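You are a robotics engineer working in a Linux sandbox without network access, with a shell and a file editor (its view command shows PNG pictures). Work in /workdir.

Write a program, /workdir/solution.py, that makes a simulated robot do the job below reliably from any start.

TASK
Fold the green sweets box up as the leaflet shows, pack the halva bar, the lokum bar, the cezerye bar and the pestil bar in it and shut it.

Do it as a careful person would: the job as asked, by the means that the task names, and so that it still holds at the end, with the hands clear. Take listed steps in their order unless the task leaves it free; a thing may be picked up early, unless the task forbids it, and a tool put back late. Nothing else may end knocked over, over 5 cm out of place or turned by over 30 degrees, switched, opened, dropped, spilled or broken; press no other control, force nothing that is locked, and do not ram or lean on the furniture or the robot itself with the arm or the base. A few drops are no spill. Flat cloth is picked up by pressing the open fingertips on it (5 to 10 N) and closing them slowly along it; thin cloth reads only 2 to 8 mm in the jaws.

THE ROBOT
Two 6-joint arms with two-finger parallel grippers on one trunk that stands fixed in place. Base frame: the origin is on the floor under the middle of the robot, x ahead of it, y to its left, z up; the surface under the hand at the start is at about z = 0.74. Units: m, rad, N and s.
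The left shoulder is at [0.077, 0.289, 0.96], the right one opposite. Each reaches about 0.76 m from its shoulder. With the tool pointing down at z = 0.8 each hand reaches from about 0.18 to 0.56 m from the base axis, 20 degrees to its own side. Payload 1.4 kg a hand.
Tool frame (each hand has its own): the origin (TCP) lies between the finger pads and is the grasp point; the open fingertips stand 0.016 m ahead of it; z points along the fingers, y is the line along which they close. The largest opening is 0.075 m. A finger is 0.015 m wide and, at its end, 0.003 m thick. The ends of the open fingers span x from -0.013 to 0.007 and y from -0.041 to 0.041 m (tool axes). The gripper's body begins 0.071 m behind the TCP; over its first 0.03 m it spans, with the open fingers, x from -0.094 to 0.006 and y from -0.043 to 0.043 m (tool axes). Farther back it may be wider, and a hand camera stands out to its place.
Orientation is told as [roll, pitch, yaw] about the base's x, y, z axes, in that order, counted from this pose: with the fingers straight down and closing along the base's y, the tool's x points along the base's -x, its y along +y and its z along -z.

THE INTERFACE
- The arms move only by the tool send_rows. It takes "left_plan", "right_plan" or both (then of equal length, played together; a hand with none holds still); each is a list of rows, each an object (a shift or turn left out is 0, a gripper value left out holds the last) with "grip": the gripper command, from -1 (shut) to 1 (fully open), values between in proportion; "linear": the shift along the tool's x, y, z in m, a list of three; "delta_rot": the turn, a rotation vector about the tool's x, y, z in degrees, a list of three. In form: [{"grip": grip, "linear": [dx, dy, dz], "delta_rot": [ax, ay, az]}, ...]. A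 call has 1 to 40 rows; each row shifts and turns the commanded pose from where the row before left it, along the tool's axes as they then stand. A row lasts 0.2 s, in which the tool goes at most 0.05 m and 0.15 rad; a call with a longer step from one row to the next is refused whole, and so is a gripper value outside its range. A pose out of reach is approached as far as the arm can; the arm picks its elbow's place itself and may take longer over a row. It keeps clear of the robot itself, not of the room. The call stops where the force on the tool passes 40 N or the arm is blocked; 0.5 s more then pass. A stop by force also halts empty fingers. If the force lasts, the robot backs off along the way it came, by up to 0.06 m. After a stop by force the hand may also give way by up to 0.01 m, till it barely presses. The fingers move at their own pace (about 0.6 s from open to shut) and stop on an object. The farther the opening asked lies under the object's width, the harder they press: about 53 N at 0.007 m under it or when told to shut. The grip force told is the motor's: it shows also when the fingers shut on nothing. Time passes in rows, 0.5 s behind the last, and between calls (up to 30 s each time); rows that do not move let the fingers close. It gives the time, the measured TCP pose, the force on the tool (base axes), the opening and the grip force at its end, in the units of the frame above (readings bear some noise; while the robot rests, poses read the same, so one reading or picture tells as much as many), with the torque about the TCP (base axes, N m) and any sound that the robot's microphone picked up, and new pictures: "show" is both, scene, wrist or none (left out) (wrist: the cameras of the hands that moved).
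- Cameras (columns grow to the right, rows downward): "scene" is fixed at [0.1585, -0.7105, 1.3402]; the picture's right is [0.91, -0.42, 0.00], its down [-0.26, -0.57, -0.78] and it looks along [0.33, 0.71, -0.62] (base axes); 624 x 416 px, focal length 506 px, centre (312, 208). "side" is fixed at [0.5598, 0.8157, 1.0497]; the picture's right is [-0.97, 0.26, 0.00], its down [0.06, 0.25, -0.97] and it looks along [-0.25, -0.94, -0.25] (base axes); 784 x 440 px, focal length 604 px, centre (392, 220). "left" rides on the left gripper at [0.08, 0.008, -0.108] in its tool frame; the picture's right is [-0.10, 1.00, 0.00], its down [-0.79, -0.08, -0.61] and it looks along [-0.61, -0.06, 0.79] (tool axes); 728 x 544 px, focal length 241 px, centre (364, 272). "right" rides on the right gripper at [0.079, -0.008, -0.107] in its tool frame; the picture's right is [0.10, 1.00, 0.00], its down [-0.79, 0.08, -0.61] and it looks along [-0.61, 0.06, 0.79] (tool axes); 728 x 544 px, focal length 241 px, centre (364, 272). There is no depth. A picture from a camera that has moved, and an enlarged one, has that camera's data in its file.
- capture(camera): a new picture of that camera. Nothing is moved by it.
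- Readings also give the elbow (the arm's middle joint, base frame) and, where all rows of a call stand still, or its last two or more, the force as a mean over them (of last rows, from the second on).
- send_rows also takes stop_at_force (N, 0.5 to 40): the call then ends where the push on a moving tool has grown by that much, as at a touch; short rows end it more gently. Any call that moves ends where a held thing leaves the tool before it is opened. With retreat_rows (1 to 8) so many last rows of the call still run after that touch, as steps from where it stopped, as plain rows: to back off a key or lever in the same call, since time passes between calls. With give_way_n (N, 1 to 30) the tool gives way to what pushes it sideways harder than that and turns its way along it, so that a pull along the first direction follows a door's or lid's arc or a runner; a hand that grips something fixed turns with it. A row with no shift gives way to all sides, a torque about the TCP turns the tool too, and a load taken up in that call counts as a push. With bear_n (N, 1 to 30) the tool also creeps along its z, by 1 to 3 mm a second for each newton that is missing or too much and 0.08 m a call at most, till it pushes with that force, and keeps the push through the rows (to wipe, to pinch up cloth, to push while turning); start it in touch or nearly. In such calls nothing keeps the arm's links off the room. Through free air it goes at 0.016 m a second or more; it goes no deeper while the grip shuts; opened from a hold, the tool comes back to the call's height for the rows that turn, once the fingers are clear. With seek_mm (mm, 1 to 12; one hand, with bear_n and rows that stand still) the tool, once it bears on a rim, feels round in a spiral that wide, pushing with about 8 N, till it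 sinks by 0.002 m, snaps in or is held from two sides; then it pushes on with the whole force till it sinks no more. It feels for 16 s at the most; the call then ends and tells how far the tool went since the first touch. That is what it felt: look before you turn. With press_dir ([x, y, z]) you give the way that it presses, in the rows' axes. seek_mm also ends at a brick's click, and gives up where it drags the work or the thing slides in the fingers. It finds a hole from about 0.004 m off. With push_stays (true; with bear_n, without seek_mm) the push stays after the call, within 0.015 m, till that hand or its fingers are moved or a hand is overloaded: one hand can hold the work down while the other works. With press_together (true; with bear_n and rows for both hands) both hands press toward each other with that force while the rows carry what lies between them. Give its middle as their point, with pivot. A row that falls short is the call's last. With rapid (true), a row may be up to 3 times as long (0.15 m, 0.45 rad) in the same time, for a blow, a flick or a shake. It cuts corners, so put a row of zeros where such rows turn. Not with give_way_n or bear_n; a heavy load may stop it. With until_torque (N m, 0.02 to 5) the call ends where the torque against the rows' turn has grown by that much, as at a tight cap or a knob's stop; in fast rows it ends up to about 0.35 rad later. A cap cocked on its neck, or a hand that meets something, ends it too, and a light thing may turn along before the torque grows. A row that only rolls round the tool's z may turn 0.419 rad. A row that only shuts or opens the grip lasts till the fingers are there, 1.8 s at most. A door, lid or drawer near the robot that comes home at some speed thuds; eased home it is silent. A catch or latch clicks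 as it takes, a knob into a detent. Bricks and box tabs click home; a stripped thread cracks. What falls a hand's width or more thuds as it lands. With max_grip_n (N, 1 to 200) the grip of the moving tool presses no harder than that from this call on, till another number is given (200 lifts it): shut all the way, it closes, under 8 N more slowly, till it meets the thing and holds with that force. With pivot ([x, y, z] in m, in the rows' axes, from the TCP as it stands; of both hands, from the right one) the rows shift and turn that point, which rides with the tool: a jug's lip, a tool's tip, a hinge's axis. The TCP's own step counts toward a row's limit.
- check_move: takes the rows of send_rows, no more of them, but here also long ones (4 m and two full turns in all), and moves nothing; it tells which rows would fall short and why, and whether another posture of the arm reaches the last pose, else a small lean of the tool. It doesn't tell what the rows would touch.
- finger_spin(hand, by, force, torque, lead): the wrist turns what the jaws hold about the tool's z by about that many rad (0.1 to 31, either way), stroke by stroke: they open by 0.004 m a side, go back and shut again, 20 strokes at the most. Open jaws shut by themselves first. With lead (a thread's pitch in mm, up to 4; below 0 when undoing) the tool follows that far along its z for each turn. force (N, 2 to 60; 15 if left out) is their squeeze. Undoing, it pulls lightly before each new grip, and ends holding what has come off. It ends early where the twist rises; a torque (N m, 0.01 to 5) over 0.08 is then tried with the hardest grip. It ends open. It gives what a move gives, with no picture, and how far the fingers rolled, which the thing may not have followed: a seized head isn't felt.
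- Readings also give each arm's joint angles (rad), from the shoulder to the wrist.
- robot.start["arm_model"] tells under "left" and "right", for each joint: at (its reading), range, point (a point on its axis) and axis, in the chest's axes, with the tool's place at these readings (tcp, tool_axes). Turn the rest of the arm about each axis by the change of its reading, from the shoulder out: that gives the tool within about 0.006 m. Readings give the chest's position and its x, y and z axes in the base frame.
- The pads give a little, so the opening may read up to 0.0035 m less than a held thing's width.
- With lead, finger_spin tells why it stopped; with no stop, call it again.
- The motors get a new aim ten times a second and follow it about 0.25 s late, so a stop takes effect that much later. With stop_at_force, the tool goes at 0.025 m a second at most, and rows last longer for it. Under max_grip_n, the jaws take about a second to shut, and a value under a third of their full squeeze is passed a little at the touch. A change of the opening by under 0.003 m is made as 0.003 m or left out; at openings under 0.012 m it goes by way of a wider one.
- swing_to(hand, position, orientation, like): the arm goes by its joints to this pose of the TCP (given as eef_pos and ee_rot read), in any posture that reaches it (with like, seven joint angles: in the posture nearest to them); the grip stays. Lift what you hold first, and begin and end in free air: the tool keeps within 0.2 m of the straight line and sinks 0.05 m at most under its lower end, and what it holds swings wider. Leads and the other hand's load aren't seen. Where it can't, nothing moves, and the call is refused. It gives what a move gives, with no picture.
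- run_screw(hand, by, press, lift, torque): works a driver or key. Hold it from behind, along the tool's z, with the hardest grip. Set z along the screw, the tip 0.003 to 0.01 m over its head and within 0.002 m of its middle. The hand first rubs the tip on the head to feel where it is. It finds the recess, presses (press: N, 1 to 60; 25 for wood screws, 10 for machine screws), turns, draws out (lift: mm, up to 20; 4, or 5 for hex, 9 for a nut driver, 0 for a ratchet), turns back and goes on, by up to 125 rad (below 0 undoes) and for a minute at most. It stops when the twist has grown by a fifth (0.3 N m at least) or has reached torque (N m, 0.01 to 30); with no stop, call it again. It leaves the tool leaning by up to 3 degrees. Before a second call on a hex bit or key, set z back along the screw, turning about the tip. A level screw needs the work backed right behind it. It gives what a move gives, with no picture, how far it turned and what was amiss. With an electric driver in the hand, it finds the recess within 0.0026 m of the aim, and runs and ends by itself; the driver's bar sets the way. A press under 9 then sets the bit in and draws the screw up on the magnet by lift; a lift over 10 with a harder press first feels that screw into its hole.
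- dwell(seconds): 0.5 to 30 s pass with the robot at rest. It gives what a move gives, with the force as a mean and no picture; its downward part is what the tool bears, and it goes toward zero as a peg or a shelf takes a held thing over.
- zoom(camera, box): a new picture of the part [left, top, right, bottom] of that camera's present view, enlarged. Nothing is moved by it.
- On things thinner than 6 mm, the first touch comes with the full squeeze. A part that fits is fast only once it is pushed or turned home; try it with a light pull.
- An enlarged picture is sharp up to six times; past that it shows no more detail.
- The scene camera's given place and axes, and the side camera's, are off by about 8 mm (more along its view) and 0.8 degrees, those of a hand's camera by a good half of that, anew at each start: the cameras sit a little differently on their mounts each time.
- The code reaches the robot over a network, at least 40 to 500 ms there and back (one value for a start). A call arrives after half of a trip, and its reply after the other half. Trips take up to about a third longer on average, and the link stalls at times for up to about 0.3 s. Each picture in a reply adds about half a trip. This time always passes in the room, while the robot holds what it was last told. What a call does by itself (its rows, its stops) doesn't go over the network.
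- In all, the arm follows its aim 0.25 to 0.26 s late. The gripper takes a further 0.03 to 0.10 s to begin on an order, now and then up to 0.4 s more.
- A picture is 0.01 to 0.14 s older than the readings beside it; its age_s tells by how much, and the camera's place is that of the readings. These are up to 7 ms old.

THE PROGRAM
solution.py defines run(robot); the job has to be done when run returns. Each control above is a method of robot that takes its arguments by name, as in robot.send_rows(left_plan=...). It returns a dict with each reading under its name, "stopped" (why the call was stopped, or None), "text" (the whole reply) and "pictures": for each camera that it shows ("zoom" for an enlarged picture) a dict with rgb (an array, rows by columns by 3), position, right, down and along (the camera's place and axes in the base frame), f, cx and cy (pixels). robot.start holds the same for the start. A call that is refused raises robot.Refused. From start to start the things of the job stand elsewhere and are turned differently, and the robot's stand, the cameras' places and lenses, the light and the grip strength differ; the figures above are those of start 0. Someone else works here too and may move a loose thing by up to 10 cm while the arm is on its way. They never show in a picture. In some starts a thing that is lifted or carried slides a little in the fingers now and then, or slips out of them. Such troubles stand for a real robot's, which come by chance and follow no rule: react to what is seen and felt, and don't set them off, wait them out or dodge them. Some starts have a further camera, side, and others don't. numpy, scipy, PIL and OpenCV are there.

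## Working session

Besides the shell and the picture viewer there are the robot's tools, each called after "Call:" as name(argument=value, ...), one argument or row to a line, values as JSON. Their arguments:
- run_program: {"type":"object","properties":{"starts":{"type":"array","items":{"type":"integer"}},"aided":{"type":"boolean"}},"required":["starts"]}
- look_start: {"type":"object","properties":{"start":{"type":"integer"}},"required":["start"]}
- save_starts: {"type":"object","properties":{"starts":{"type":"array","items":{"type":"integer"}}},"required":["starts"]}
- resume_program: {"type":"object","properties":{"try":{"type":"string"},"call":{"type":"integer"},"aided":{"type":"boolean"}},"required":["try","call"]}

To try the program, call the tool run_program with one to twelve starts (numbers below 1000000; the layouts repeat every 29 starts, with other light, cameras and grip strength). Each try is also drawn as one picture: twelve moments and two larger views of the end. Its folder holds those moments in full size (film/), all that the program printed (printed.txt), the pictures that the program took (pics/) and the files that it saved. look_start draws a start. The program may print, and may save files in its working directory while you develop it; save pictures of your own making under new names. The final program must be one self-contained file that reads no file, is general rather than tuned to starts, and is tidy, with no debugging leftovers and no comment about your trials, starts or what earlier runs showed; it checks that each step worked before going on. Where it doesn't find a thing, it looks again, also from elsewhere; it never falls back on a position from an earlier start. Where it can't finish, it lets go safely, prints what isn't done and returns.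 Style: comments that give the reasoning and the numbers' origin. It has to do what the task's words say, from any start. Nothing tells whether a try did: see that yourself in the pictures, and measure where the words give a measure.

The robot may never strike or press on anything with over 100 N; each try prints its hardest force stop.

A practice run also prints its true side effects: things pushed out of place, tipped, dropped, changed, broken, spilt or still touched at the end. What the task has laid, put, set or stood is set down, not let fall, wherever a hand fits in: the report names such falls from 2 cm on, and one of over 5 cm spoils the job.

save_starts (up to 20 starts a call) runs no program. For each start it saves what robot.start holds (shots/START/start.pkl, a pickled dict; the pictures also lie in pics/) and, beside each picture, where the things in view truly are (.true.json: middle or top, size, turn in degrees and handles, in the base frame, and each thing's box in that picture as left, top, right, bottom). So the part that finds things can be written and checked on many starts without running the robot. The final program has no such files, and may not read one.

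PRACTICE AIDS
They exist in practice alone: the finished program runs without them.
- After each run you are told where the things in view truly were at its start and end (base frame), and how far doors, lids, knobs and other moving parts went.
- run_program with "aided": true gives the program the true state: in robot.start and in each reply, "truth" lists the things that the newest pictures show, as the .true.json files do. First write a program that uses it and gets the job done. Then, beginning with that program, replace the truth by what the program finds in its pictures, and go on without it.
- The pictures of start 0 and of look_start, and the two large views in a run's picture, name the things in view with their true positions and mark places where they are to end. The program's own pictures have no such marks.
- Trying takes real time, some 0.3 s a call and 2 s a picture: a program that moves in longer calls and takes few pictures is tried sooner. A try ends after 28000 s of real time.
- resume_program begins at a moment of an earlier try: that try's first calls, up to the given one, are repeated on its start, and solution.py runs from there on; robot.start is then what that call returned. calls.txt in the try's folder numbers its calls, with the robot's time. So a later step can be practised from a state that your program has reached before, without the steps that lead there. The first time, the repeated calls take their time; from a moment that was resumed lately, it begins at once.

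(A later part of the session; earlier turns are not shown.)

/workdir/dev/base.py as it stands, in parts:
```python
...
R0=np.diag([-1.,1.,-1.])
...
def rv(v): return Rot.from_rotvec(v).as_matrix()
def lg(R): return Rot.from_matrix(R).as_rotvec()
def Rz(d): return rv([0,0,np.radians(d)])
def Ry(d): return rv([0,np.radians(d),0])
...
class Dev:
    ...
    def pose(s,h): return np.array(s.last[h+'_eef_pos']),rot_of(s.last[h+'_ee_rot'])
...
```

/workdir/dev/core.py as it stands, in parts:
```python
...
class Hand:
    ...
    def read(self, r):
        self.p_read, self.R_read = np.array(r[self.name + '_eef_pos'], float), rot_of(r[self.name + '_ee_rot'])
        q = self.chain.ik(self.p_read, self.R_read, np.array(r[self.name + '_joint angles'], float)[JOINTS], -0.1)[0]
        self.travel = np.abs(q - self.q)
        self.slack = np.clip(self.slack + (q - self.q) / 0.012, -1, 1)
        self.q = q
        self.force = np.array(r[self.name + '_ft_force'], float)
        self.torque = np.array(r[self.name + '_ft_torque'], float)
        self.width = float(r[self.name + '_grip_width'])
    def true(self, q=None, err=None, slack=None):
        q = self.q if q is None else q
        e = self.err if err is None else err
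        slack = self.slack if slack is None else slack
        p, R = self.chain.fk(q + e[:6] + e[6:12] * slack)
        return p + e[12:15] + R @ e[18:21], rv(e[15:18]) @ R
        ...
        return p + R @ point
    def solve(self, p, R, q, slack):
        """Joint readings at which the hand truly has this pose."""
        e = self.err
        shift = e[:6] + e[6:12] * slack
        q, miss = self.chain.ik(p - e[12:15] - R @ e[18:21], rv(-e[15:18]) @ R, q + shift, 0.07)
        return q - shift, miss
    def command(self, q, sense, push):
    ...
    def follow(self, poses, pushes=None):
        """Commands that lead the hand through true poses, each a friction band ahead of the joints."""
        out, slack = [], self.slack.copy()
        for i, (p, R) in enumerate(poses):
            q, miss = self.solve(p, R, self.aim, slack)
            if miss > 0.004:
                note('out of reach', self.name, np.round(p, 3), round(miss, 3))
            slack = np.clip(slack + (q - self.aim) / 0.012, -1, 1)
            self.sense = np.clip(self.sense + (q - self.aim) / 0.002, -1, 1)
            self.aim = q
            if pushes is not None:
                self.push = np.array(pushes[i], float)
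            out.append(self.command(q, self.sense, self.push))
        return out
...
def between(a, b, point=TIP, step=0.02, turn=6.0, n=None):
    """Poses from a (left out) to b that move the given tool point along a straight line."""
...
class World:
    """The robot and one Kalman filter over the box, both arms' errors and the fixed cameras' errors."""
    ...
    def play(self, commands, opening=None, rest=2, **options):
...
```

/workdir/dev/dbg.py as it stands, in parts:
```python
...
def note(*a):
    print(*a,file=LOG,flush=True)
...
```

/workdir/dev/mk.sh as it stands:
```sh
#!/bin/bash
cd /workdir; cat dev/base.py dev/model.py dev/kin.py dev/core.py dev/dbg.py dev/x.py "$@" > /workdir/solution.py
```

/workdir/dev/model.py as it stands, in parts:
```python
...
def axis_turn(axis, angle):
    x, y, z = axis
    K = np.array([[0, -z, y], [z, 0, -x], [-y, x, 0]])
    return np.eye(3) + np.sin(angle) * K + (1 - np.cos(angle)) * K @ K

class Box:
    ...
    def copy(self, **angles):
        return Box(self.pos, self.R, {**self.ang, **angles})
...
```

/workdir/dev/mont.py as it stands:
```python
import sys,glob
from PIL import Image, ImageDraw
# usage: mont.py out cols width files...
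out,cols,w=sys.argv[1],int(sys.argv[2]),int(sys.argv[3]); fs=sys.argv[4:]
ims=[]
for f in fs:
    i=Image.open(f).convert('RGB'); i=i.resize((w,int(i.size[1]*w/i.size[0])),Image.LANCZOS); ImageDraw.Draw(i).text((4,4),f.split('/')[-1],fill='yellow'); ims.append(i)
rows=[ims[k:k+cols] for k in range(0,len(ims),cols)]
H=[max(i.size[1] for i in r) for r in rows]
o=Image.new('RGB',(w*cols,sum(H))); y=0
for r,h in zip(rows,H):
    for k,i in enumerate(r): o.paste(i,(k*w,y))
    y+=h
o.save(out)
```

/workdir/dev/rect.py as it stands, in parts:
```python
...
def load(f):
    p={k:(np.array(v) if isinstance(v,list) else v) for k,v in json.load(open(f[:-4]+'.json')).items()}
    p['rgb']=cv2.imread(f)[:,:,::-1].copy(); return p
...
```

```bash
cd /workdir; R=$(ls -d runs/* | tail -1); grep -E '^(T|grip|rests|STOP|out)' $R/log.txt | cut -c1-170;  python3 dev/mont.py /tmp/m.png 3 440 $R/s0[0-8].png
```

```text
T 0 shut is -0.0 edge z -1.5 w 0.0633 7.5 F [-1.6 -1.7 22.7] M_A -0.64 A [ 77.5 -13.9  -0.3] B [140.8 -14.4  -3.3]
T 1 th6 is 5.6 edge z 2.9 w 0.0629 7.0 F [ 5.5 -1.3 16.2] M_A 0.17 A [ 78.1 -14.1   1.4] B [141.  -14.7   2.6]
T 2 th12 is 9.8 edge z 6.2 w 0.0592 13.1 F [ 4.3 -0.6 16.4] M_A 0.13 A [ 79.7 -14.5   1.3] B [138.7 -15.1   6.9]
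T 3 th15 is 0.0 edge z -1.5 w 0.0566 0.0 F [ 4.9 -0.9 15.5] M_A 0.11 A [ 79.4 -14.6   1.3] B [135.6 -15.    8.6]
T 4 rest is 0.0 edge z -1.5 w 0.0747 0.0 F [ 1.8 -0.3 -2.6] M_A 0.11 A [75.7 -9.4 17.1] B [149.6  -9.5  27.8]
T 5 shut is -0.0 edge z -1.5 w 0.0629 8.0 F [ 0.5  0.1 21. ] M_A -0.55 A [ 77.1 -10.8  -0.5] B [139.9 -10.2  -3.6]
T 6 th48.0 is 0.0 edge z -1.5 w 0.0492 0.0 F [ 0.8 -1.4 14. ] M_A 0.27 A [ 69.1 -12.6  -0.8] B [112.2 -13.1  22.9]
T 7 rest is 0.0 edge z -1.5 w 0.0751 0.1 F [ 1.2 -1.5 -3.7] M_A 0.11 A [78.4 -9.1 16.2] B [141.5 -10.2  57. ]
STOP stopped in row 3 (right hand): the force on the tool passed its limit at 40 N (the readings are from after the stop); the commanded pose is now the measured one []
T 8 shut is -0.1 edge z -1.6 w 0.0559 0.1 F [ 0.   0.  -0.5] M_A -0.01 A [78.9 -9.9  3.4] B [134.7  -9.8  -0.1]
T 9 th48.0 is 0.0 edge z -1.5 w 0.044 0.1 F [ 2.8 -1.  -1.1] M_A 0.16 A [ 83.3 -11.5   5.7] B [119.3 -11.6  31. ]
T 10 rest is 0.0 edge z -1.5 w 0.0747 0.0 F [ 0.1  0.2 -0.3] M_A 0.01 A [ 74.6 -12.1   7.7] B [134.9 -12.6  51.8]
```

View /tmp/m.png

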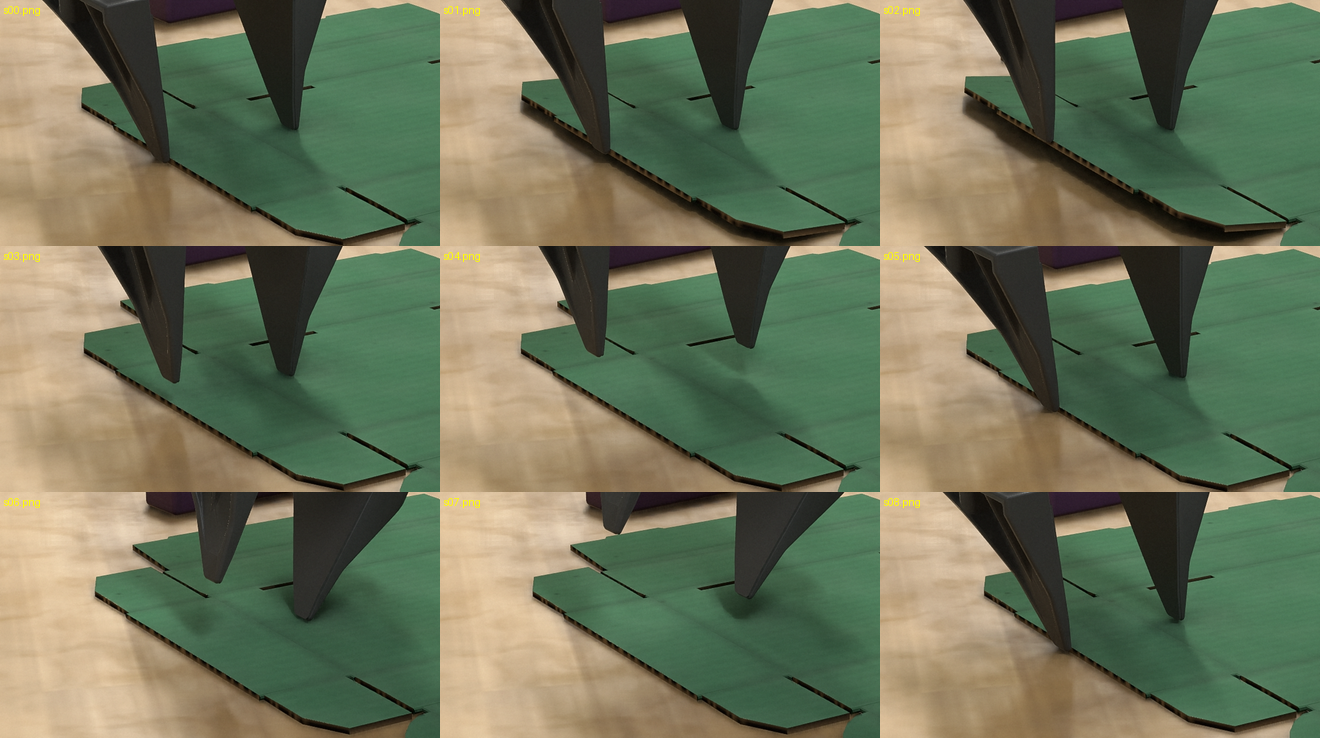

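```bash
cd /workdir; cat > dev/kin.py <<'EOF'
# ---------------------------------------------------------------- arm kinematics
JOINTS = [0, 1, 3, 4, 5, 6]
class Chain:
    """The six turning joints of one arm, from robot.start['arm_model']."""
    def __init__(self, start, hand):
        m = start['arm_model'][hand]
        chest = np.array(start['chest position'], float)
        self.q0 = np.array(m['at'])[JOINTS]
        self.lo, self.hi = np.array(m['range'])[JOINTS].T
        self.point = np.array(m['point'])[JOINTS] + chest
        self.axis = np.array(m['axis'])[JOINTS]
        self.axis /= np.linalg.norm(self.axis, axis=1, keepdims=True)
        self.tcp = np.array(m['tcp']) + chest
        self.R = Rot.from_matrix(np.array(m['tool_axes']).T).as_matrix()
        # With all joints at zero the arm stands upright, which gives the link lengths.
        p, R, points, axes = self.links(np.zeros(6))
        wrist = np.array([points[5, 0], points[4, 1], points[4, 2]])
        self.side = np.sign(axes[0, 2])
        self.foot, self.shoulder, self.wrist = points[0], points[1], (wrist - p) @ R
        fore = points[3] - points[2]
        self.lengths = points[2, 2] - points[1, 2], np.hypot(fore[0], fore[2]), wrist[2] - points[3, 2]
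        self.crook = np.arctan2(fore[0], fore[2])
    def links(self, q):
        R, t, points, axes = np.eye(3), np.zeros(3), [], []
        for p, a, d in zip(self.point, self.axis, q - self.q0):
            points.append(R @ p + t)
            axes.append(R @ a)
            Q = axis_turn(a, d)
            R, t = R @ Q, t + R @ (p - Q @ p)
        return R @ self.tcp + t, R @ self.R, np.array(points), np.array(axes)
    def fk(self, q):
        return self.links(q)[:2]
    def jac(self, q):
        p, R, points, axes = self.links(q)
        return p, R, np.r_[np.cross(axes, p - points).T, axes.T]
    def ik(self, p, R):
        """Joint angles for (arrays of) poses in closed form, the room to the nearest joint limit or
        to a stretched elbow (rad, below 0: out of reach), and elbow, wrist hinge and wrist."""
        upper, fore, hand = self.lengths
        wrist = p + R @ self.wrist
        d = wrist - self.foot
        yaw = np.arctan2(d[..., 1], d[..., 0])
        out = np.stack([np.cos(yaw), np.sin(yaw), 0 * yaw], -1)
        across, up = np.cross(UP, out), 0 * out + UP
        def dot(a, b):
            return np.sum(a * b, -1)
        def ray(angle):
            return np.sin(angle)[..., None] * out + np.cos(angle)[..., None] * up
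        x, y, z = R[..., 0], R[..., 1], R[..., 2]
        pitch = np.arctan2(dot(z, out), z[..., 2]) % (2 * np.pi)
        q5 = np.arccos(np.clip(self.side * dot(z, across), -1, 1))
        q6 = np.arctan2(-self.side * dot(y, ray(pitch + np.pi / 2)), dot(x, ray(pitch + np.pi / 2)))
        hinge = wrist - hand * ray(pitch)
        shoulder = self.foot * [1, 1, 0] + (self.shoulder[0] - self.foot[0]) * out + self.shoulder[2] * up
        a, b = dot(hinge - shoulder, out), (hinge - shoulder)[..., 2]
        cos = (a * a + b * b - upper ** 2 - fore ** 2) / (2 * upper * fore)
        bend = np.arccos(np.clip(cos, -1, 1))
        q2 = np.arctan2(a, b) - np.arctan2(fore * np.sin(bend), upper + fore * np.cos(bend))
        q3 = bend - self.crook
        q = np.stack([self.side * yaw, q2, q3, pitch - q2 - q3, q5, q6], -1)
        room = np.minimum(np.minimum(q - self.lo, self.hi - q).min(-1), np.minimum(bend - 0.35, 4 * (0.94 - cos) + 0.1))
        room = np.minimum(room, np.sin(q5) - 0.35)
        return q, room, np.stack([shoulder + upper * ray(q2), hinge, wrist], -2)
UP = np.array([0.0, 0.0, 1.0])

# ---------------------------------------------------------------- shapes for keeping clear
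def _finger_balls():
    """Balls (x, y from the pad, z, radius; mm) that fill one finger, a triangular plate."""
    balls = []
    for z, x0, x1, r in ((14.6, -4, 4.8, 1.4), (11, -7.5, 4.8, 1.7), (6, -11.5, 4.8, 2.2), (0, -16, 4.5, 2.8), (-8, -22, 4.5, 3.6),
                         (-17, -29, 4.5, 4.5), (-28, -38, 4, 6), (-41, -50, 2, 9), (-58, -80, -1, 14)):
        for x in np.linspace(x0, x1, int((x1 - x0) / (1.6 * r + 4)) + 2):
            balls.append((x, r + 0.05 * (16 - z), z, r))
    return balls + [(x, 26, -66, 10) for x in (-84, -60, -36, -14, 2)]
FINGER = np.array(_finger_balls()) / 1000
PALM = np.array([(x, y, -86, 16) for x in (-80, -56, -32, -8) for y in (-30, 0, 30)]
                + [(-44, 0, z, 32) for z in (-110, -135, -160, -185)] + [(-82, 0, -112, 20)]
                + [(x, 0, -126, 8) for x in (0, 20, 40, 60)] + [(90, 0, -120, 26)]) / 1000

def hand_balls(opening):
    f = FINGER + [0, opening / 2, 0, 0]
    return np.r_[f, f * [1, -1, 1, 1], PALM]

def arm_balls(p, R, joints, opening):
    """Centres (poses x balls x 3) and radii of the hand, the wrist and the forearm."""
    b = hand_balls(opening)
    elbow, hinge, wrist = joints[:, 0], joints[:, 1], joints[:, 2]
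    arm = np.stack([wrist, (wrist + hinge) / 2] + [hinge + u * (elbow - hinge) for u in (0, 0.2, 0.4, 0.6, 0.8, 1)], 1)
    return np.concatenate([p[:, None] + b[:, :3] @ R.transpose(0, 2, 1), arm], 1), np.r_[b[:, 3], [0.045] * 8]

def block_gap(centres, radii, block):
    """Distance of each ball from a block given by its middle, axes and half sizes."""
    middle, R, half = block
    d = np.abs((centres - middle) @ R) - half
    return np.linalg.norm(np.maximum(d, 0), axis=-1) + np.minimum(d.max(-1), 0) - radii

def ball_gap(a, ra, b, rb):
    """Least distance between two sets of balls, for each pose."""
    d2 = np.sum(a * a, -1)[:, :, None] + np.sum(b * b, -1)[:, None] - 2 * a @ b.transpose(0, 2, 1)
    return (np.sqrt(np.maximum(d2, 0)) - ra[:, None] - rb).min((1, 2))
PLATE = np.array([0.0, 0.0, 0.865]), np.eye(3), np.array([0.16, 0.45, 0.025])
EOF
python3 - <<'EOF'
import pickle,numpy as np,time
np.set_printoptions(suppress=True,precision=4,linewidth=200)
exec(''.join(open('/workdir/dev/'+f).read() for f in('base.py','model.py','kin.py')))
st=pickle.load(open('/workdir/shots/0/start.pkl','rb'))
rng=np.random.default_rng(0)
for h in('left','right'):
    c=Chain(st,h); E=[]
    for i in range(200):
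        q=rng.uniform([-1,0,0.8,-1,0.6,-2],[1.2,1.3,2.2,1.5,2.6,2]); p,R=c.fk(q); q2,room,J=c.ik(p,R)
        if room>0: E.append(np.abs(q2-q).max())
    print(h,len(E),np.percentile(E,[50,90,99]),c.lengths,c.wrist,c.crook)
print(len(hand_balls(0.05)))
EOF
```

```text
left 200 [0.0002 0.0003 0.0004] (np.float64(0.26395813617326014), np.float64(0.25224791328196977), np.float64(0.07399413647068953)) [-0.044  -0.0001 -0.1663] -0.24030918678117605
right 200 [0.0004 0.0007 0.001 ] (np.float64(0.2640426115306542), np.float64(0.2522171650559598), np.float64(0.07398285424228201)) [-0.044  -0.     -0.1664] -0.2401634625715497
102
```

```bash
cd /workdir; python3 - <<'EOF'
s=open('dev/core.py').read()
s=s.replace("""        q = self.chain.ik(self.p_read, self.R_read, np.array(r[self.name + '_joint angles'], float)[JOINTS], -0.1)[0]
""","""        q = np.array(r[self.name + '_joint angles'], float)[JOINTS]
        p, R, J = self.chain.jac(q)
        q += np.linalg.solve(J.T @ J + 1e-5 * np.eye(6), J.T @ np.r_[self.p_read - p, lg(self.R_read @ R.T)])
""")
s=s.replace("""    def solve(self, p, R, q, slack):""","""    def solve(self, p, R, slack):""")
s=s.replace("""        q, miss = self.chain.ik(p - e[12:15] - R @ e[18:21], rv(-e[15:18]) @ R, q + shift, 0.07)
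        return q - shift, miss""","""        q, room, _ = self.chain.ik(p - e[12:15] - R @ e[18:21], rv(-e[15:18]) @ R)
        return q - shift, room""")
s=s.replace("""            q, miss = self.solve(p, R, self.aim, slack)
            if miss > 0.004:
                note('out of reach', self.name, np.round(p, 3), round(miss, 3))""","""            q, room = self.solve(p, R, slack)
            if room < 0:
                note('out of reach', self.name, np.round(p, 3), round(room, 3))""")
open('dev/core.py','w').write(s)
EOF
cat > dev/e10.py <<'EOF'
def run(robot):
    W=World(robot); rng=np.random.default_rng(1); out=[]
    L,H=W.hands['left'],W.hands['right']
    def balls(X,p,R,w):
        q,room,J=X.chain.ik(p,R); return arm_balls(p,R,J,w),room
    for k in range(6):
        while True:
            pl=np.array([0.38,0.0,0.85]); Rl=Rz(rng.uniform(-120,40))@Ry(rng.uniform(-40,0))@Rz(rng.uniform(-90,90))@R0
            if L.chain.ik(pl,Rl)[1]>0.2: break
        q=L.chain.ik(pl,Rl)[0]; w=[0,0.075][k%2]
        W.play({'left':[L.cmd+(q-L.cmd)*u for u in np.linspace(0.1,1,10)]},{'left':w,'right':w})
        (bl,rl),_=balls(L,L.p_read[None],L.R_read[None],w)
        n=0
        while n<25:
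            R=Rz(rng.uniform(-40,140))@Ry(rng.uniform(-45,10))@Rz(rng.uniform(-120,120))@R0
            plate=n>=17
            a=np.array([0.36,-0.28,rng.uniform(0.77,0.9)]); b=np.array([0.12,rng.uniform(-0.3,0),a[2]]) if plate else pl+rng.uniform(-0.04,0.04,3)
            P=a+(b-a)*np.linspace(0,1,100)[:,None]; Rs=np.repeat(R[None],100,0)
            (br,rr),room=balls(H,P,Rs,w)
            g1=ball_gap(br,rr,np.repeat(bl,100,0),rl); g2=block_gap(br,rr,PLATE).min(1); g=np.minimum(g1,g2)
            if g[0]<0.06 or g.min()>-0.015: continue
            i0=np.argmax(g<0.06); i1=min(np.argmax(g<-0.015),i0+30)
            if room[:i1].min()<0.1: continue
            n+=1; keep=H.cmd.copy(); q=H.chain.ik(P[0],R)[0]
            qs=[keep+(q-keep)*u for u in np.linspace(0,1,8)[1:]]; poses=[H.chain.fk(keep)]+[H.chain.fk(x) for x in qs]+[(P[i],R) for i in range(i0,i1)]
            rows=[{'linear':(Ra.T@(pb-pa)).tolist(),'delta_rot':np.degrees(lg(Ra.T@Rb)).tolist()} for (pa,Ra),(pb,Rb) in zip(poses,poses[1:])]
            r=robot.check_move(right_plan=rows)
            out.append(dict(text=r['text'],P=P[i0:i1],R=R,w=w,g1=g1[i0:i1],g2=g2[i0:i1],left=(L.p_read,L.R_read),keys={k:v for k,v in r.items() if k!='text'}))
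    pickle.dump(out,open('probe.pkl','wb'))
EOF
dev/mk.sh dev/e10.py
```

```text
(no output)
```

Call:
run_program(
  starts=[28],
  aided=true,
)

```text
start 28: the program ran to its end; ended at 56 s after 156 calls; force stops 0; side effects: none; picture: runs/017_start28/film.png
truly, at the start (base frame, m): green sweets box middle [0.499, 0.122, 0.741], turned 3.0 degrees; halva bar middle [0.384, 0.4, 0.749], turned -131.0 degrees; green sweets box inside top [0.499, 0.124, 0.743], turned 3.0 degrees; lokum bar middle [0.67, 0.287, 0.749], turned 0.0 degrees; cezerye bar middle [0.38, -0.232, 0.749], turned 107.0 degrees; pestil bar middle [0.538, -0.199, 0.749], turned -16.0 degrees; green sweets box left back ear middle [0.376, 0.205, 0.741], turned to 0.0 degrees (shut 90.0, open 0.0); green sweets box left lid wing middle [0.382, 0.293, 0.741], turned to 0.0 degrees (shut 90.0, open 0.0); green sweets box left side middle [0.38, 0.116, 0.741], turned to 0.0 degrees (shut 90.0, open 0.0); green sweets box left front ear middle [0.385, 0.025, 0.741], turned to -0.0 degrees (shut 90.0, open 0.0); green sweets box back wall middle [0.495, 0.211, 0.741], turned to -0.0 degrees (shut 90.0, open 0.0); green sweets box lid middle [0.491, 0.295, 0.741], turned to -0.0 degrees (shut 90.0, open 0.0); green sweets box lid flap middle [0.487, 0.374, 0.741], turned to 0.0 degrees (shut 90.0, open 0.0); green sweets box inner wall middle [0.506, -0.018, 0.741], turned to 0.0 degrees (shut 90.0, open 0.0); green sweets box front wall middle [0.504, 0.033, 0.741], turned to -0.0 degrees (shut 90.0, open 0.0); green sweets box wall top middle [0.505, 0.007, 0.741], turned to -0.0 degrees (shut 90.0, open 0.0)
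truly, at the end (base frame, m): green sweets box middle [0.499, 0.122, 0.741], turned 3.0 degrees; halva bar middle [0.384, 0.4, 0.749], turned -131.0 degrees; green sweets box inside top [0.499, 0.124, 0.743], turned 3.0 degrees; lokum bar middle [0.67, 0.287, 0.749], turned 0.0 degrees; cezerye bar middle [0.38, -0.232, 0.749], turned 107.0 degrees; pestil bar middle [0.538, -0.199, 0.749], turned -16.0 degrees; green sweets box left side middle [0.38, 0.116, 0.741], turned to 0.0 degrees (shut 90.0, open 0.0); green sweets box left back ear middle [0.376, 0.205, 0.741], turned to 0.0 degrees (shut 90.0, open 0.0); green sweets box left front ear middle [0.385, 0.025, 0.741], turned to -0.0 degrees (shut 90.0, open 0.0); green sweets box back wall middle [0.495, 0.211, 0.741], turned to -0.0 degrees (shut 90.0, open 0.0); green sweets box front wall middle [0.504, 0.033, 0.741], turned to -0.0 degrees (shut 90.0, open 0.0); green sweets box left lid wing middle [0.382, 0.293, 0.741], turned to 0.0 degrees (shut 90.0, open 0.0); green sweets box wall top middle [0.505, 0.007, 0.741], turned to -0.0 degrees (shut 90.0, open 0.0); green sweets box inner wall middle [0.506, -0.018, 0.741], turned to 0.0 degrees (shut 90.0, open 0.0); green sweets box lid middle [0.491, 0.295, 0.741], turned to -0.0 degrees (shut 90.0, open 0.0); green sweets box right side middle [0.618, 0.128, 0.741], turned to 0.0 degrees (shut 90.0, open 0.0)
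truly, parts that move: green sweets box left back ear turns from 90 (shut) to 0 (open) degrees: 0 at the start, 0 to 0 on the way, 0 at the end; green sweets box left lid wing turns from 90 (shut) to 0 (open) degrees: 0 at the start, 0 to 0 on the way, 0 at the end; green sweets box left side turns from 90 (shut) to 0 (open) degrees: 0 at the start, 0 to 0 on the way, 0 at the end; green sweets box left front ear turns from 90 (shut) to 0 (open) degrees: -0 at the start, -0 to -0 on the way, -0 at the end; green sweets box back wall turns from 90 (shut) to 0 (open) degrees: -0 at the start, -0 to -0 on the way, -0 at the end; green sweets box lid turns from 90 (shut) to 0 (open) degrees: -0 at the start, -0 to -0 on the way, -0 at the end; green sweets box lid flap turns from 90 (shut) to 0 (open) degrees: 0 at the start, 0 to 0 on the way, 0 at the end; green sweets box inner wall turns from 90 (shut) to 0 (open) degrees: 0 at the start, 0 to 0 on the way, 0 at the end
```

```bash
cd /workdir; R=$(ls -d runs/* | tail -1); cat $R/log.txt | cut -c1-200 | head; python3 - <<EOF
import pickle
o=pickle.load(open('$R/probe.pkl','rb'))
for x in o[:2]+o[18:20]: print(x['text'][:500],x['keys'].keys(),len(x['P']))
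EOF
```

```text
STOP None ['left hand out of reach, approached as far as the arm can: row 11 (row 11: the arm would meet the other arm; short by 0.007 m and 0.052 rad)']
STOP None ['left hand out of reach, approached as far as the arm can: row 1 (row 1: the arm would meet the other arm; short by 0.013 m and 0.07 rad)']
STOP None ['left hand out of reach, approached as far as the arm can: row 1 (row 1: the arm would meet the other arm; short by 0.012 m and 0.035 rad)']
STOP None ['left hand out of reach, approached as far as the arm can: row 1 (row 1: the arm would meet the other arm; short by 0.008 m and 0.105 rad)']
STOP None ['left hand out of reach, approached as far as the arm can: row 1 (row 1: the arm would meet the other arm; short by 0.013 m and 0.07 rad)']
STOP None ['left hand out of reach, approached as far as the arm can: row 1 (row 1: the arm would meet the other arm; short by 0.015 m and 0.07 rad)']
right hand would fall short: row 18, 19, 20, 21, 22, 23, 24, 25, 26, 27, 28, 29, 30, 31, 32, 33, 34, 35, 36, 37 (row 18: the arm would meet the other arm; short by 0.005 m and 0.0 rad; no clear posture reaches the last pose from here; it does with the tool turned by [0.349, 0.384, 0.035] rad about the base axes) dict_keys(['stopped', 'right hand would fall short', 'truth', 'pictures']) 30
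right hand would fall short: row 31, 32, 33, 34, 35, 36 (row 31: the arm would meet the other arm; short by 0.005 m and 0.0 rad; no clear posture reaches the last pose from here; it does with the tool turned by [0.105, -0.244, -0.035] rad about the base axes) dict_keys(['stopped', 'right hand would fall short', 'truth', 'pictures']) 29
every row is in reach dict_keys(['stopped', 'every row is in reach', 'truth', 'pictures']) 30
every row is in reach dict_keys(['stopped', 'every row is in reach', 'truth', 'pictures']) 30
```

```bash
cd /workdir; R=$(ls -d runs/* | tail -1); python3 - <<EOF
import pickle,re,numpy as np
exec(''.join(open('/workdir/dev/'+f).read() for f in('base.py','model.py','kin.py')))
st=pickle.load(open('shots/28/start.pkl','rb')); C={h:Chain(st,h) for h in('left','right')}
o=pickle.load(open('$R/probe.pkl','rb'))
def nm(i): return 'F%d'%round(FINGER[i%len(FINGER),2]*1000) if i<2*len(FINGER) else ('P'+str(np.round(PALM[i-2*len(FINGER),[0,2]]*1000).astype(int).tolist()) if i<102 else 'A%d'%(i-102))
A=[];Bd=[]
for x in o:
    m=re.search(r'\(row (\d+): ([^;]*)',x['text'])
    if not m: Bd.append(('none',round(min(x['g1'].min(),x['g2'].min())*1000))); continue
    i=int(m[1])-8
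    if i<1: continue
    p=x['P'][i][None]; R=x['R'][None]; b,r=arm_balls(p,R,C['right'].ik(p,R)[2],x['w'])
    pl,Rl=x['left'][0][None],x['left'][1][None]; bl,rl=arm_balls(pl,Rl,C['left'].ik(pl,Rl)[2],x['w'])
    if 'other' in m[2]:
        D=np.linalg.norm(b[0][:,None]-bl[0],axis=2)-r[:,None]-rl; j,k=np.unravel_index(D.argmin(),D.shape)
        A.append((round(D.min()*1000),nm(j),nm(k),x['w']))
    else:
        g=block_gap(b,r,PLATE)[0]; Bd.append((round(g.min()*1000),nm(g.argmin()),np.round(b[0,g.argmin()],2).tolist()))
print(len(A)); print(sorted(A)[:6],sorted(A)[-14:]); print(np.percentile([a[0] for a in A],[10,25,50,75,90])); print(Bd)
EOF
```

```text
73
[(-15, 'P[-82, -112]', 'F-66', 0.075), (-14, 'P[-80, -86]', 'F-66', 0), (-13, 'P[-82, -112]', 'F-58', 0), (-12, 'P[-82, -112]', 'F-66', 0.075), (-11, 'P[-82, -112]', 'F-58', 0), (-10, 'A0', 'F-66', 0.075)] [(25, 'A1', 'P[-82, -112]', 0.075), (26, 'P[-82, -112]', 'F-66', 0), (30, 'A1', 'P[-80, -86]', 0), (31, 'A0', 'P[-80, -86]', 0), (31, 'A0', 'P[-80, -86]', 0), (31, 'P[-32, -86]', 'F-66', 0), (32, 'P[-80, -86]', 'F-66', 0), (35, 'A0', 'P[-80, -86]', 0), (38, 'P[-56, -86]', 'F-66', 0), (39, 'A0', 'P[-80, -86]', 0), (44, 'A0', 'F-66', 0.075), (46, 'A0', 'F-66', 0.075), (46, 'A0', 'P[-80, -86]', 0), (49, 'A0', 'P[-80, -86]', 0)]
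[-8.  -2.  11.  24.  31.8]
[('none', -14), ('none', -15), ('none', -14), ('none', -14), ('none', 26), ('none', -10), ('none', -12), ('none', 39), ('none', 33), (-7, 'P[-8, -86]', [0.17, -0.25, 0.88]), ('none', -10), ('none', 11), ('none', -14), ('none', -6), ('none', -9), ('none', -3), ('none', -3), ('none', -2), ('none', 40), ('none', 5), ('none', 0), ('none', 42), (21, 'F-58', [0.19, -0.21, 0.9]), ('none', -15), ('none', -12), ('none', -10), ('none', -15), ('none', 18), ('none', 8), ('none', -10), ('none', -3), ('none', -10), ('none', 45), ('none', -11), ('none', 2), ('none', -13), ('none', -5), ('none', -14), ('none', -13), ('none', 2), ('none', -14), (-10, 'F-66', [0.16, -0.18, 0.87]), ('none', 20), ('none', -13), (-8, 'F-66', [0.16, -0.15, 0.86]), ('none', -5), ('none', -2), (-4, 'F-66', [0.16, -0.25, 0.84]), ('none', 22), ('none', -3), ('none', -14), ('none', 4), ('none', -2), ('none', -12), ('none', 19), ('none', 40), (34, 'F-28', [0.2, -0.25, 0.88]), (-11, 'P[90, -120]', [0.18, -0.41, 0.89]), ('none', 0), ('none', -5), ('none', 1), ('none', -8), ('none', 3), ('none', 15), ('none', -15), ('none', 2), ('none', -15), ('none', -14), ('none', -8), (-3, 'F-66', [0.16, -0.25, 0.83]), ('none', -8), ('none', -11), ('none', 36), ('none', 1), (-11, 'F-66', [0.16, -0.19, 0.87]), ('none', 35), ('none', -3)]
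```

```bash
cd /workdir; python3 - <<'EOF'
s=open('dev/kin.py').read()
s=s.replace("np.stack([shoulder + upper * ray(q2), hinge, wrist], -2)","np.stack([shoulder + upper * ray(q2), hinge, wrist, wrist - 0.07 * ray(pitch + np.pi / 2)], -2)")
s=s.replace("""    elbow, hinge, wrist = joints[:, 0], joints[:, 1], joints[:, 2]
    arm = np.stack([wrist, (wrist + hinge) / 2] + [hinge + u * (elbow - hinge) for u in (0, 0.2, 0.4, 0.6, 0.8, 1)], 1)""","""    elbow, hinge, wrist, motor = joints.transpose(1, 0, 2)
    arm = np.stack([wrist, (wrist + motor) / 2, motor, (motor + hinge) / 2] + [hinge + u * (elbow - hinge) for u in (0, 0.2, 0.4, 0.6, 0.8, 1)], 1)""")
s=s.replace("[0.045] * 8","[0.04] * 10")
open('dev/kin.py','w').write(s)
s=open('dev/e10.py').read()
s=s.replace("    for k in range(6):\n","    W.play({'right':H.follow(between(H.true(),(np.array([0.33,-0.42,0.9]),R0)))})\n    for k in range(8):\n")
s=s.replace("a=np.array([0.36,-0.28,","a=np.array([0.36,-0.33,").replace("g.min()>-0.015","g.min()>-0.025").replace("g<-0.015),i0+30","g<-0.025),i0+32").replace("np.linspace(0,1,100)","np.linspace(0,1,80)").replace("R[None],100","R[None],80").replace("bl,100","bl,80").replace("[0.12,","[0.08,")
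s=s.replace("n<25","n<22").replace("n>=17","n>=16")
open('dev/e10.py','w').write(s)
EOF
dev/mk.sh dev/e10.py
```

```text
(no output)
```

Call:
run_program(
  starts=[28],
  aided=true,
)

```text
start 28: the program ran to its end; ended at 88 s after 185 calls; force stops 0; side effects: none; picture: runs/018_start28/film.png
truly, at the start (base frame, m): green sweets box middle [0.499, 0.122, 0.741], turned 3.0 degrees; halva bar middle [0.384, 0.4, 0.749], turned -131.0 degrees; green sweets box inside top [0.499, 0.124, 0.743], turned 3.0 degrees; lokum bar middle [0.67, 0.287, 0.749], turned 0.0 degrees; cezerye bar middle [0.38, -0.232, 0.749], turned 107.0 degrees; pestil bar middle [0.538, -0.199, 0.749], turned -16.0 degrees; green sweets box left back ear middle [0.376, 0.205, 0.741], turned to 0.0 degrees (shut 90.0, open 0.0); green sweets box left lid wing middle [0.382, 0.293, 0.741], turned to 0.0 degrees (shut 90.0, open 0.0); green sweets box left side middle [0.38, 0.116, 0.741], turned to 0.0 degrees (shut 90.0, open 0.0); green sweets box left front ear middle [0.385, 0.025, 0.741], turned to -0.0 degrees (shut 90.0, open 0.0); green sweets box back wall middle [0.495, 0.211, 0.741], turned to -0.0 degrees (shut 90.0, open 0.0); green sweets box lid middle [0.491, 0.295, 0.741], turned to -0.0 degrees (shut 90.0, open 0.0); green sweets box lid flap middle [0.487, 0.374, 0.741], turned to 0.0 degrees (shut 90.0, open 0.0); green sweets box inner wall middle [0.506, -0.018, 0.741], turned to 0.0 degrees (shut 90.0, open 0.0); green sweets box front wall middle [0.504, 0.033, 0.741], turned to -0.0 degrees (shut 90.0, open 0.0); green sweets box wall top middle [0.505, 0.007, 0.741], turned to -0.0 degrees (shut 90.0, open 0.0)
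truly, at the end (base frame, m): green sweets box middle [0.499, 0.122, 0.741], turned 3.0 degrees; halva bar middle [0.384, 0.4, 0.749], turned -131.0 degrees; green sweets box inside top [0.499, 0.124, 0.743], turned 3.0 degrees; lokum bar middle [0.67, 0.287, 0.749], turned 0.0 degrees; cezerye bar middle [0.38, -0.232, 0.749], turned 107.0 degrees; pestil bar middle [0.538, -0.199, 0.749], turned -16.0 degrees; green sweets box left front ear middle [0.385, 0.025, 0.741], turned to -0.0 degrees (shut 90.0, open 0.0); green sweets box left side middle [0.38, 0.116, 0.741], turned to 0.0 degrees (shut 90.0, open 0.0); green sweets box wall top middle [0.505, 0.007, 0.741], turned to -0.0 degrees (shut 90.0, open 0.0); green sweets box front wall middle [0.504, 0.033, 0.741], turned to -0.0 degrees (shut 90.0, open 0.0); green sweets box inner wall middle [0.506, -0.018, 0.741], turned to 0.0 degrees (shut 90.0, open 0.0); green sweets box left back ear middle [0.376, 0.205, 0.741], turned to 0.0 degrees (shut 90.0, open 0.0); green sweets box back wall middle [0.495, 0.211, 0.741], turned to -0.0 degrees (shut 90.0, open 0.0); green sweets box right front ear middle [0.623, 0.036, 0.741], turned to -0.0 degrees (shut 90.0, open 0.0); green sweets box right side middle [0.618, 0.128, 0.741], turned to 0.0 degrees (shut 90.0, open 0.0); green sweets box left lid wing middle [0.382, 0.293, 0.741], turned to 0.0 degrees (shut 90.0, open 0.0)
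truly, parts that move: green sweets box left back ear turns from 90 (shut) to 0 (open) degrees: 0 at the start, 0 to 0 on the way, 0 at the end; green sweets box left lid wing turns from 90 (shut) to 0 (open) degrees: 0 at the start, 0 to 0 on the way, 0 at the end; green sweets box left side turns from 90 (shut) to 0 (open) degrees: 0 at the start, 0 to 0 on the way, 0 at the end; green sweets box left front ear turns from 90 (shut) to 0 (open) degrees: -0 at the start, -0 to -0 on the way, -0 at the end; green sweets box back wall turns from 90 (shut) to 0 (open) degrees: -0 at the start, -0 to -0 on the way, -0 at the end; green sweets box lid turns from 90 (shut) to 0 (open) degrees: -0 at the start, -0 to -0 on the way, -0 at the end; green sweets box lid flap turns from 90 (shut) to 0 (open) degrees: 0 at the start, 0 to 0 on the way, 0 at the end; green sweets box inner wall turns from 90 (shut) to 0 (open) degrees: 0 at the start, 0 to 0 on the way, 0 at the end
```

```bash
cd /workdir; R=$(ls -d runs/* | tail -1); cut -c1-200 $R/log.txt | head -5; cat > dev/t8.py <<EOF
import pickle,re,numpy as np
exec(''.join(open('/workdir/dev/'+f).read() for f in('base.py','model.py','kin.py')))
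st=pickle.load(open('shots/28/start.pkl','rb')); C={h:Chain(st,h) for h in('left','right')}
o=pickle.load(open('$R/probe.pkl','rb'))
def nm(i): return 'F%d'%round(FINGER[i%len(FINGER),2]*1000) if i<2*len(FINGER) else ('P%d/%d'%tuple(np.round(PALM[i-2*len(FINGER),[0,2]]*1000).astype(int).tolist()) if i<2*len(FINGER)+len(PALM) else 'A%d'%(i-2*len(FINGER)-len(PALM)))
A=[];Bd=[];none=[]
for x in o:
    m=re.search(r'\(row (\d+): ([^;]*)',x['text'])
    if not m: none.append(round(min(x['g1'].min(),x['g2'].min())*1000)); continue
    i=int(m[1])-9
    if i<1: continue
    p=x['P'][i][None]; R=x['R'][None]; b,r=arm_balls(p,R,C['right'].ik(p,R)[2],x['w'])
    pl,Rl=x['left'][0][None],x['left'][1][None]; bl,rl=arm_balls(pl,Rl,C['left'].ik(pl,Rl)[2],x['w'])
    if 'other' in m[2]:
        D=np.linalg.norm(b[0][:,None]-bl[0],axis=2)-r[:,None]-rl; j,k=np.unravel_index(D.argmin(),D.shape)
        A.append((round(D.min()*1000),nm(j),nm(k),int(x['w']*1000)))
    else:
        g=block_gap(b,r,PLATE)[0]; Bd.append((round(g.min()*1000),nm(g.argmin())))
print(len(A)); print(*sorted(A)[:5],'...',*sorted(A)[-22:]); print(np.percentile([a[0] for a in A],[10,25,50,75,90])); print(*sorted(Bd)); print(sorted(none))
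EOF
python3 dev/t8.py
```

```text
95
(-23, 'P-8/-86', 'P-80/-86', 0) (-22, 'F-58', 'P-80/-86', 0) (-22, 'P-80/-86', 'F-58', 0) (-22, 'P-82/-112', 'A2', 75) (-21, 'A1', 'A2', 0) ... (-6, 'A3', 'A2', 75) (-6, 'P-80/-86', 'A2', 0) (-5, 'A1', 'A2', 0) (-5, 'A2', 'A2', 0) (-5, 'A3', 'A2', 75) (-4, 'A3', 'A2', 0) (-3, 'A0', 'A2', 0) (-3, 'A2', 'A2', 0) (-3, 'A2', 'A2', 0) (-3, 'A2', 'A2', 75) (-3, 'A2', 'A2', 75) (-3, 'P90/-120', 'P40/-126', 75) (-2, 'A2', 'A2', 0) (-2, 'A2', 'A2', 0) (-2, 'P-80/-86', 'F-58', 75) (-1, 'P-56/-86', 'F-58', 0) (0, 'A3', 'A2', 0) (1, 'A3', 'A2', 75) (3, 'A2', 'A2', 75) (3, 'A4', 'A2', 0) (7, 'A3', 'A2', 75) (8, 'A3', 'A2', 0)
[-20.6 -17.5 -13.   -6.   -2.4]
(-24, 'P90/-120') (-19, 'F-66') (-19, 'P90/-120') (-15, 'F-58') (-15, 'F-58') (-13, 'F-58') (-13, 'F-66') (-11, 'F-66') (-10, 'F-28') (-10, 'P-8/-86') (-10, 'P90/-120') (-9, 'F-41') (-9, 'F-66') (-9, 'F-8') (-8, 'F-28') (-8, 'F-66') (-8, 'F-66') (-8, 'P90/-120') (-8, 'P90/-120') (-7, 'F-66') (-4, 'F-28') (-2, 'F-17') (-2, 'F-28') (2, 'F-28') (4, 'F6') (4, 'P-8/-86') (5, 'F15') (10, 'F-58') (23, 'P90/-120') (28, 'P90/-120') (39, 'P90/-120') (43, 'P90/-120') (46, 'P90/-120')
[-25, -25, -25, -24, -24, -24, -24, -24, -24, -24, -24, -23, -23, -23, -23, -23, -23, -23, -23, -23, -23, -23, -22, -22, -22, -22, -22, -20, -20, -19, -19, -18, -18, -18, -16, -15, -13, -12, -11, -11, -9, -6, -6, -3, 6, 9, 10, 20]
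```

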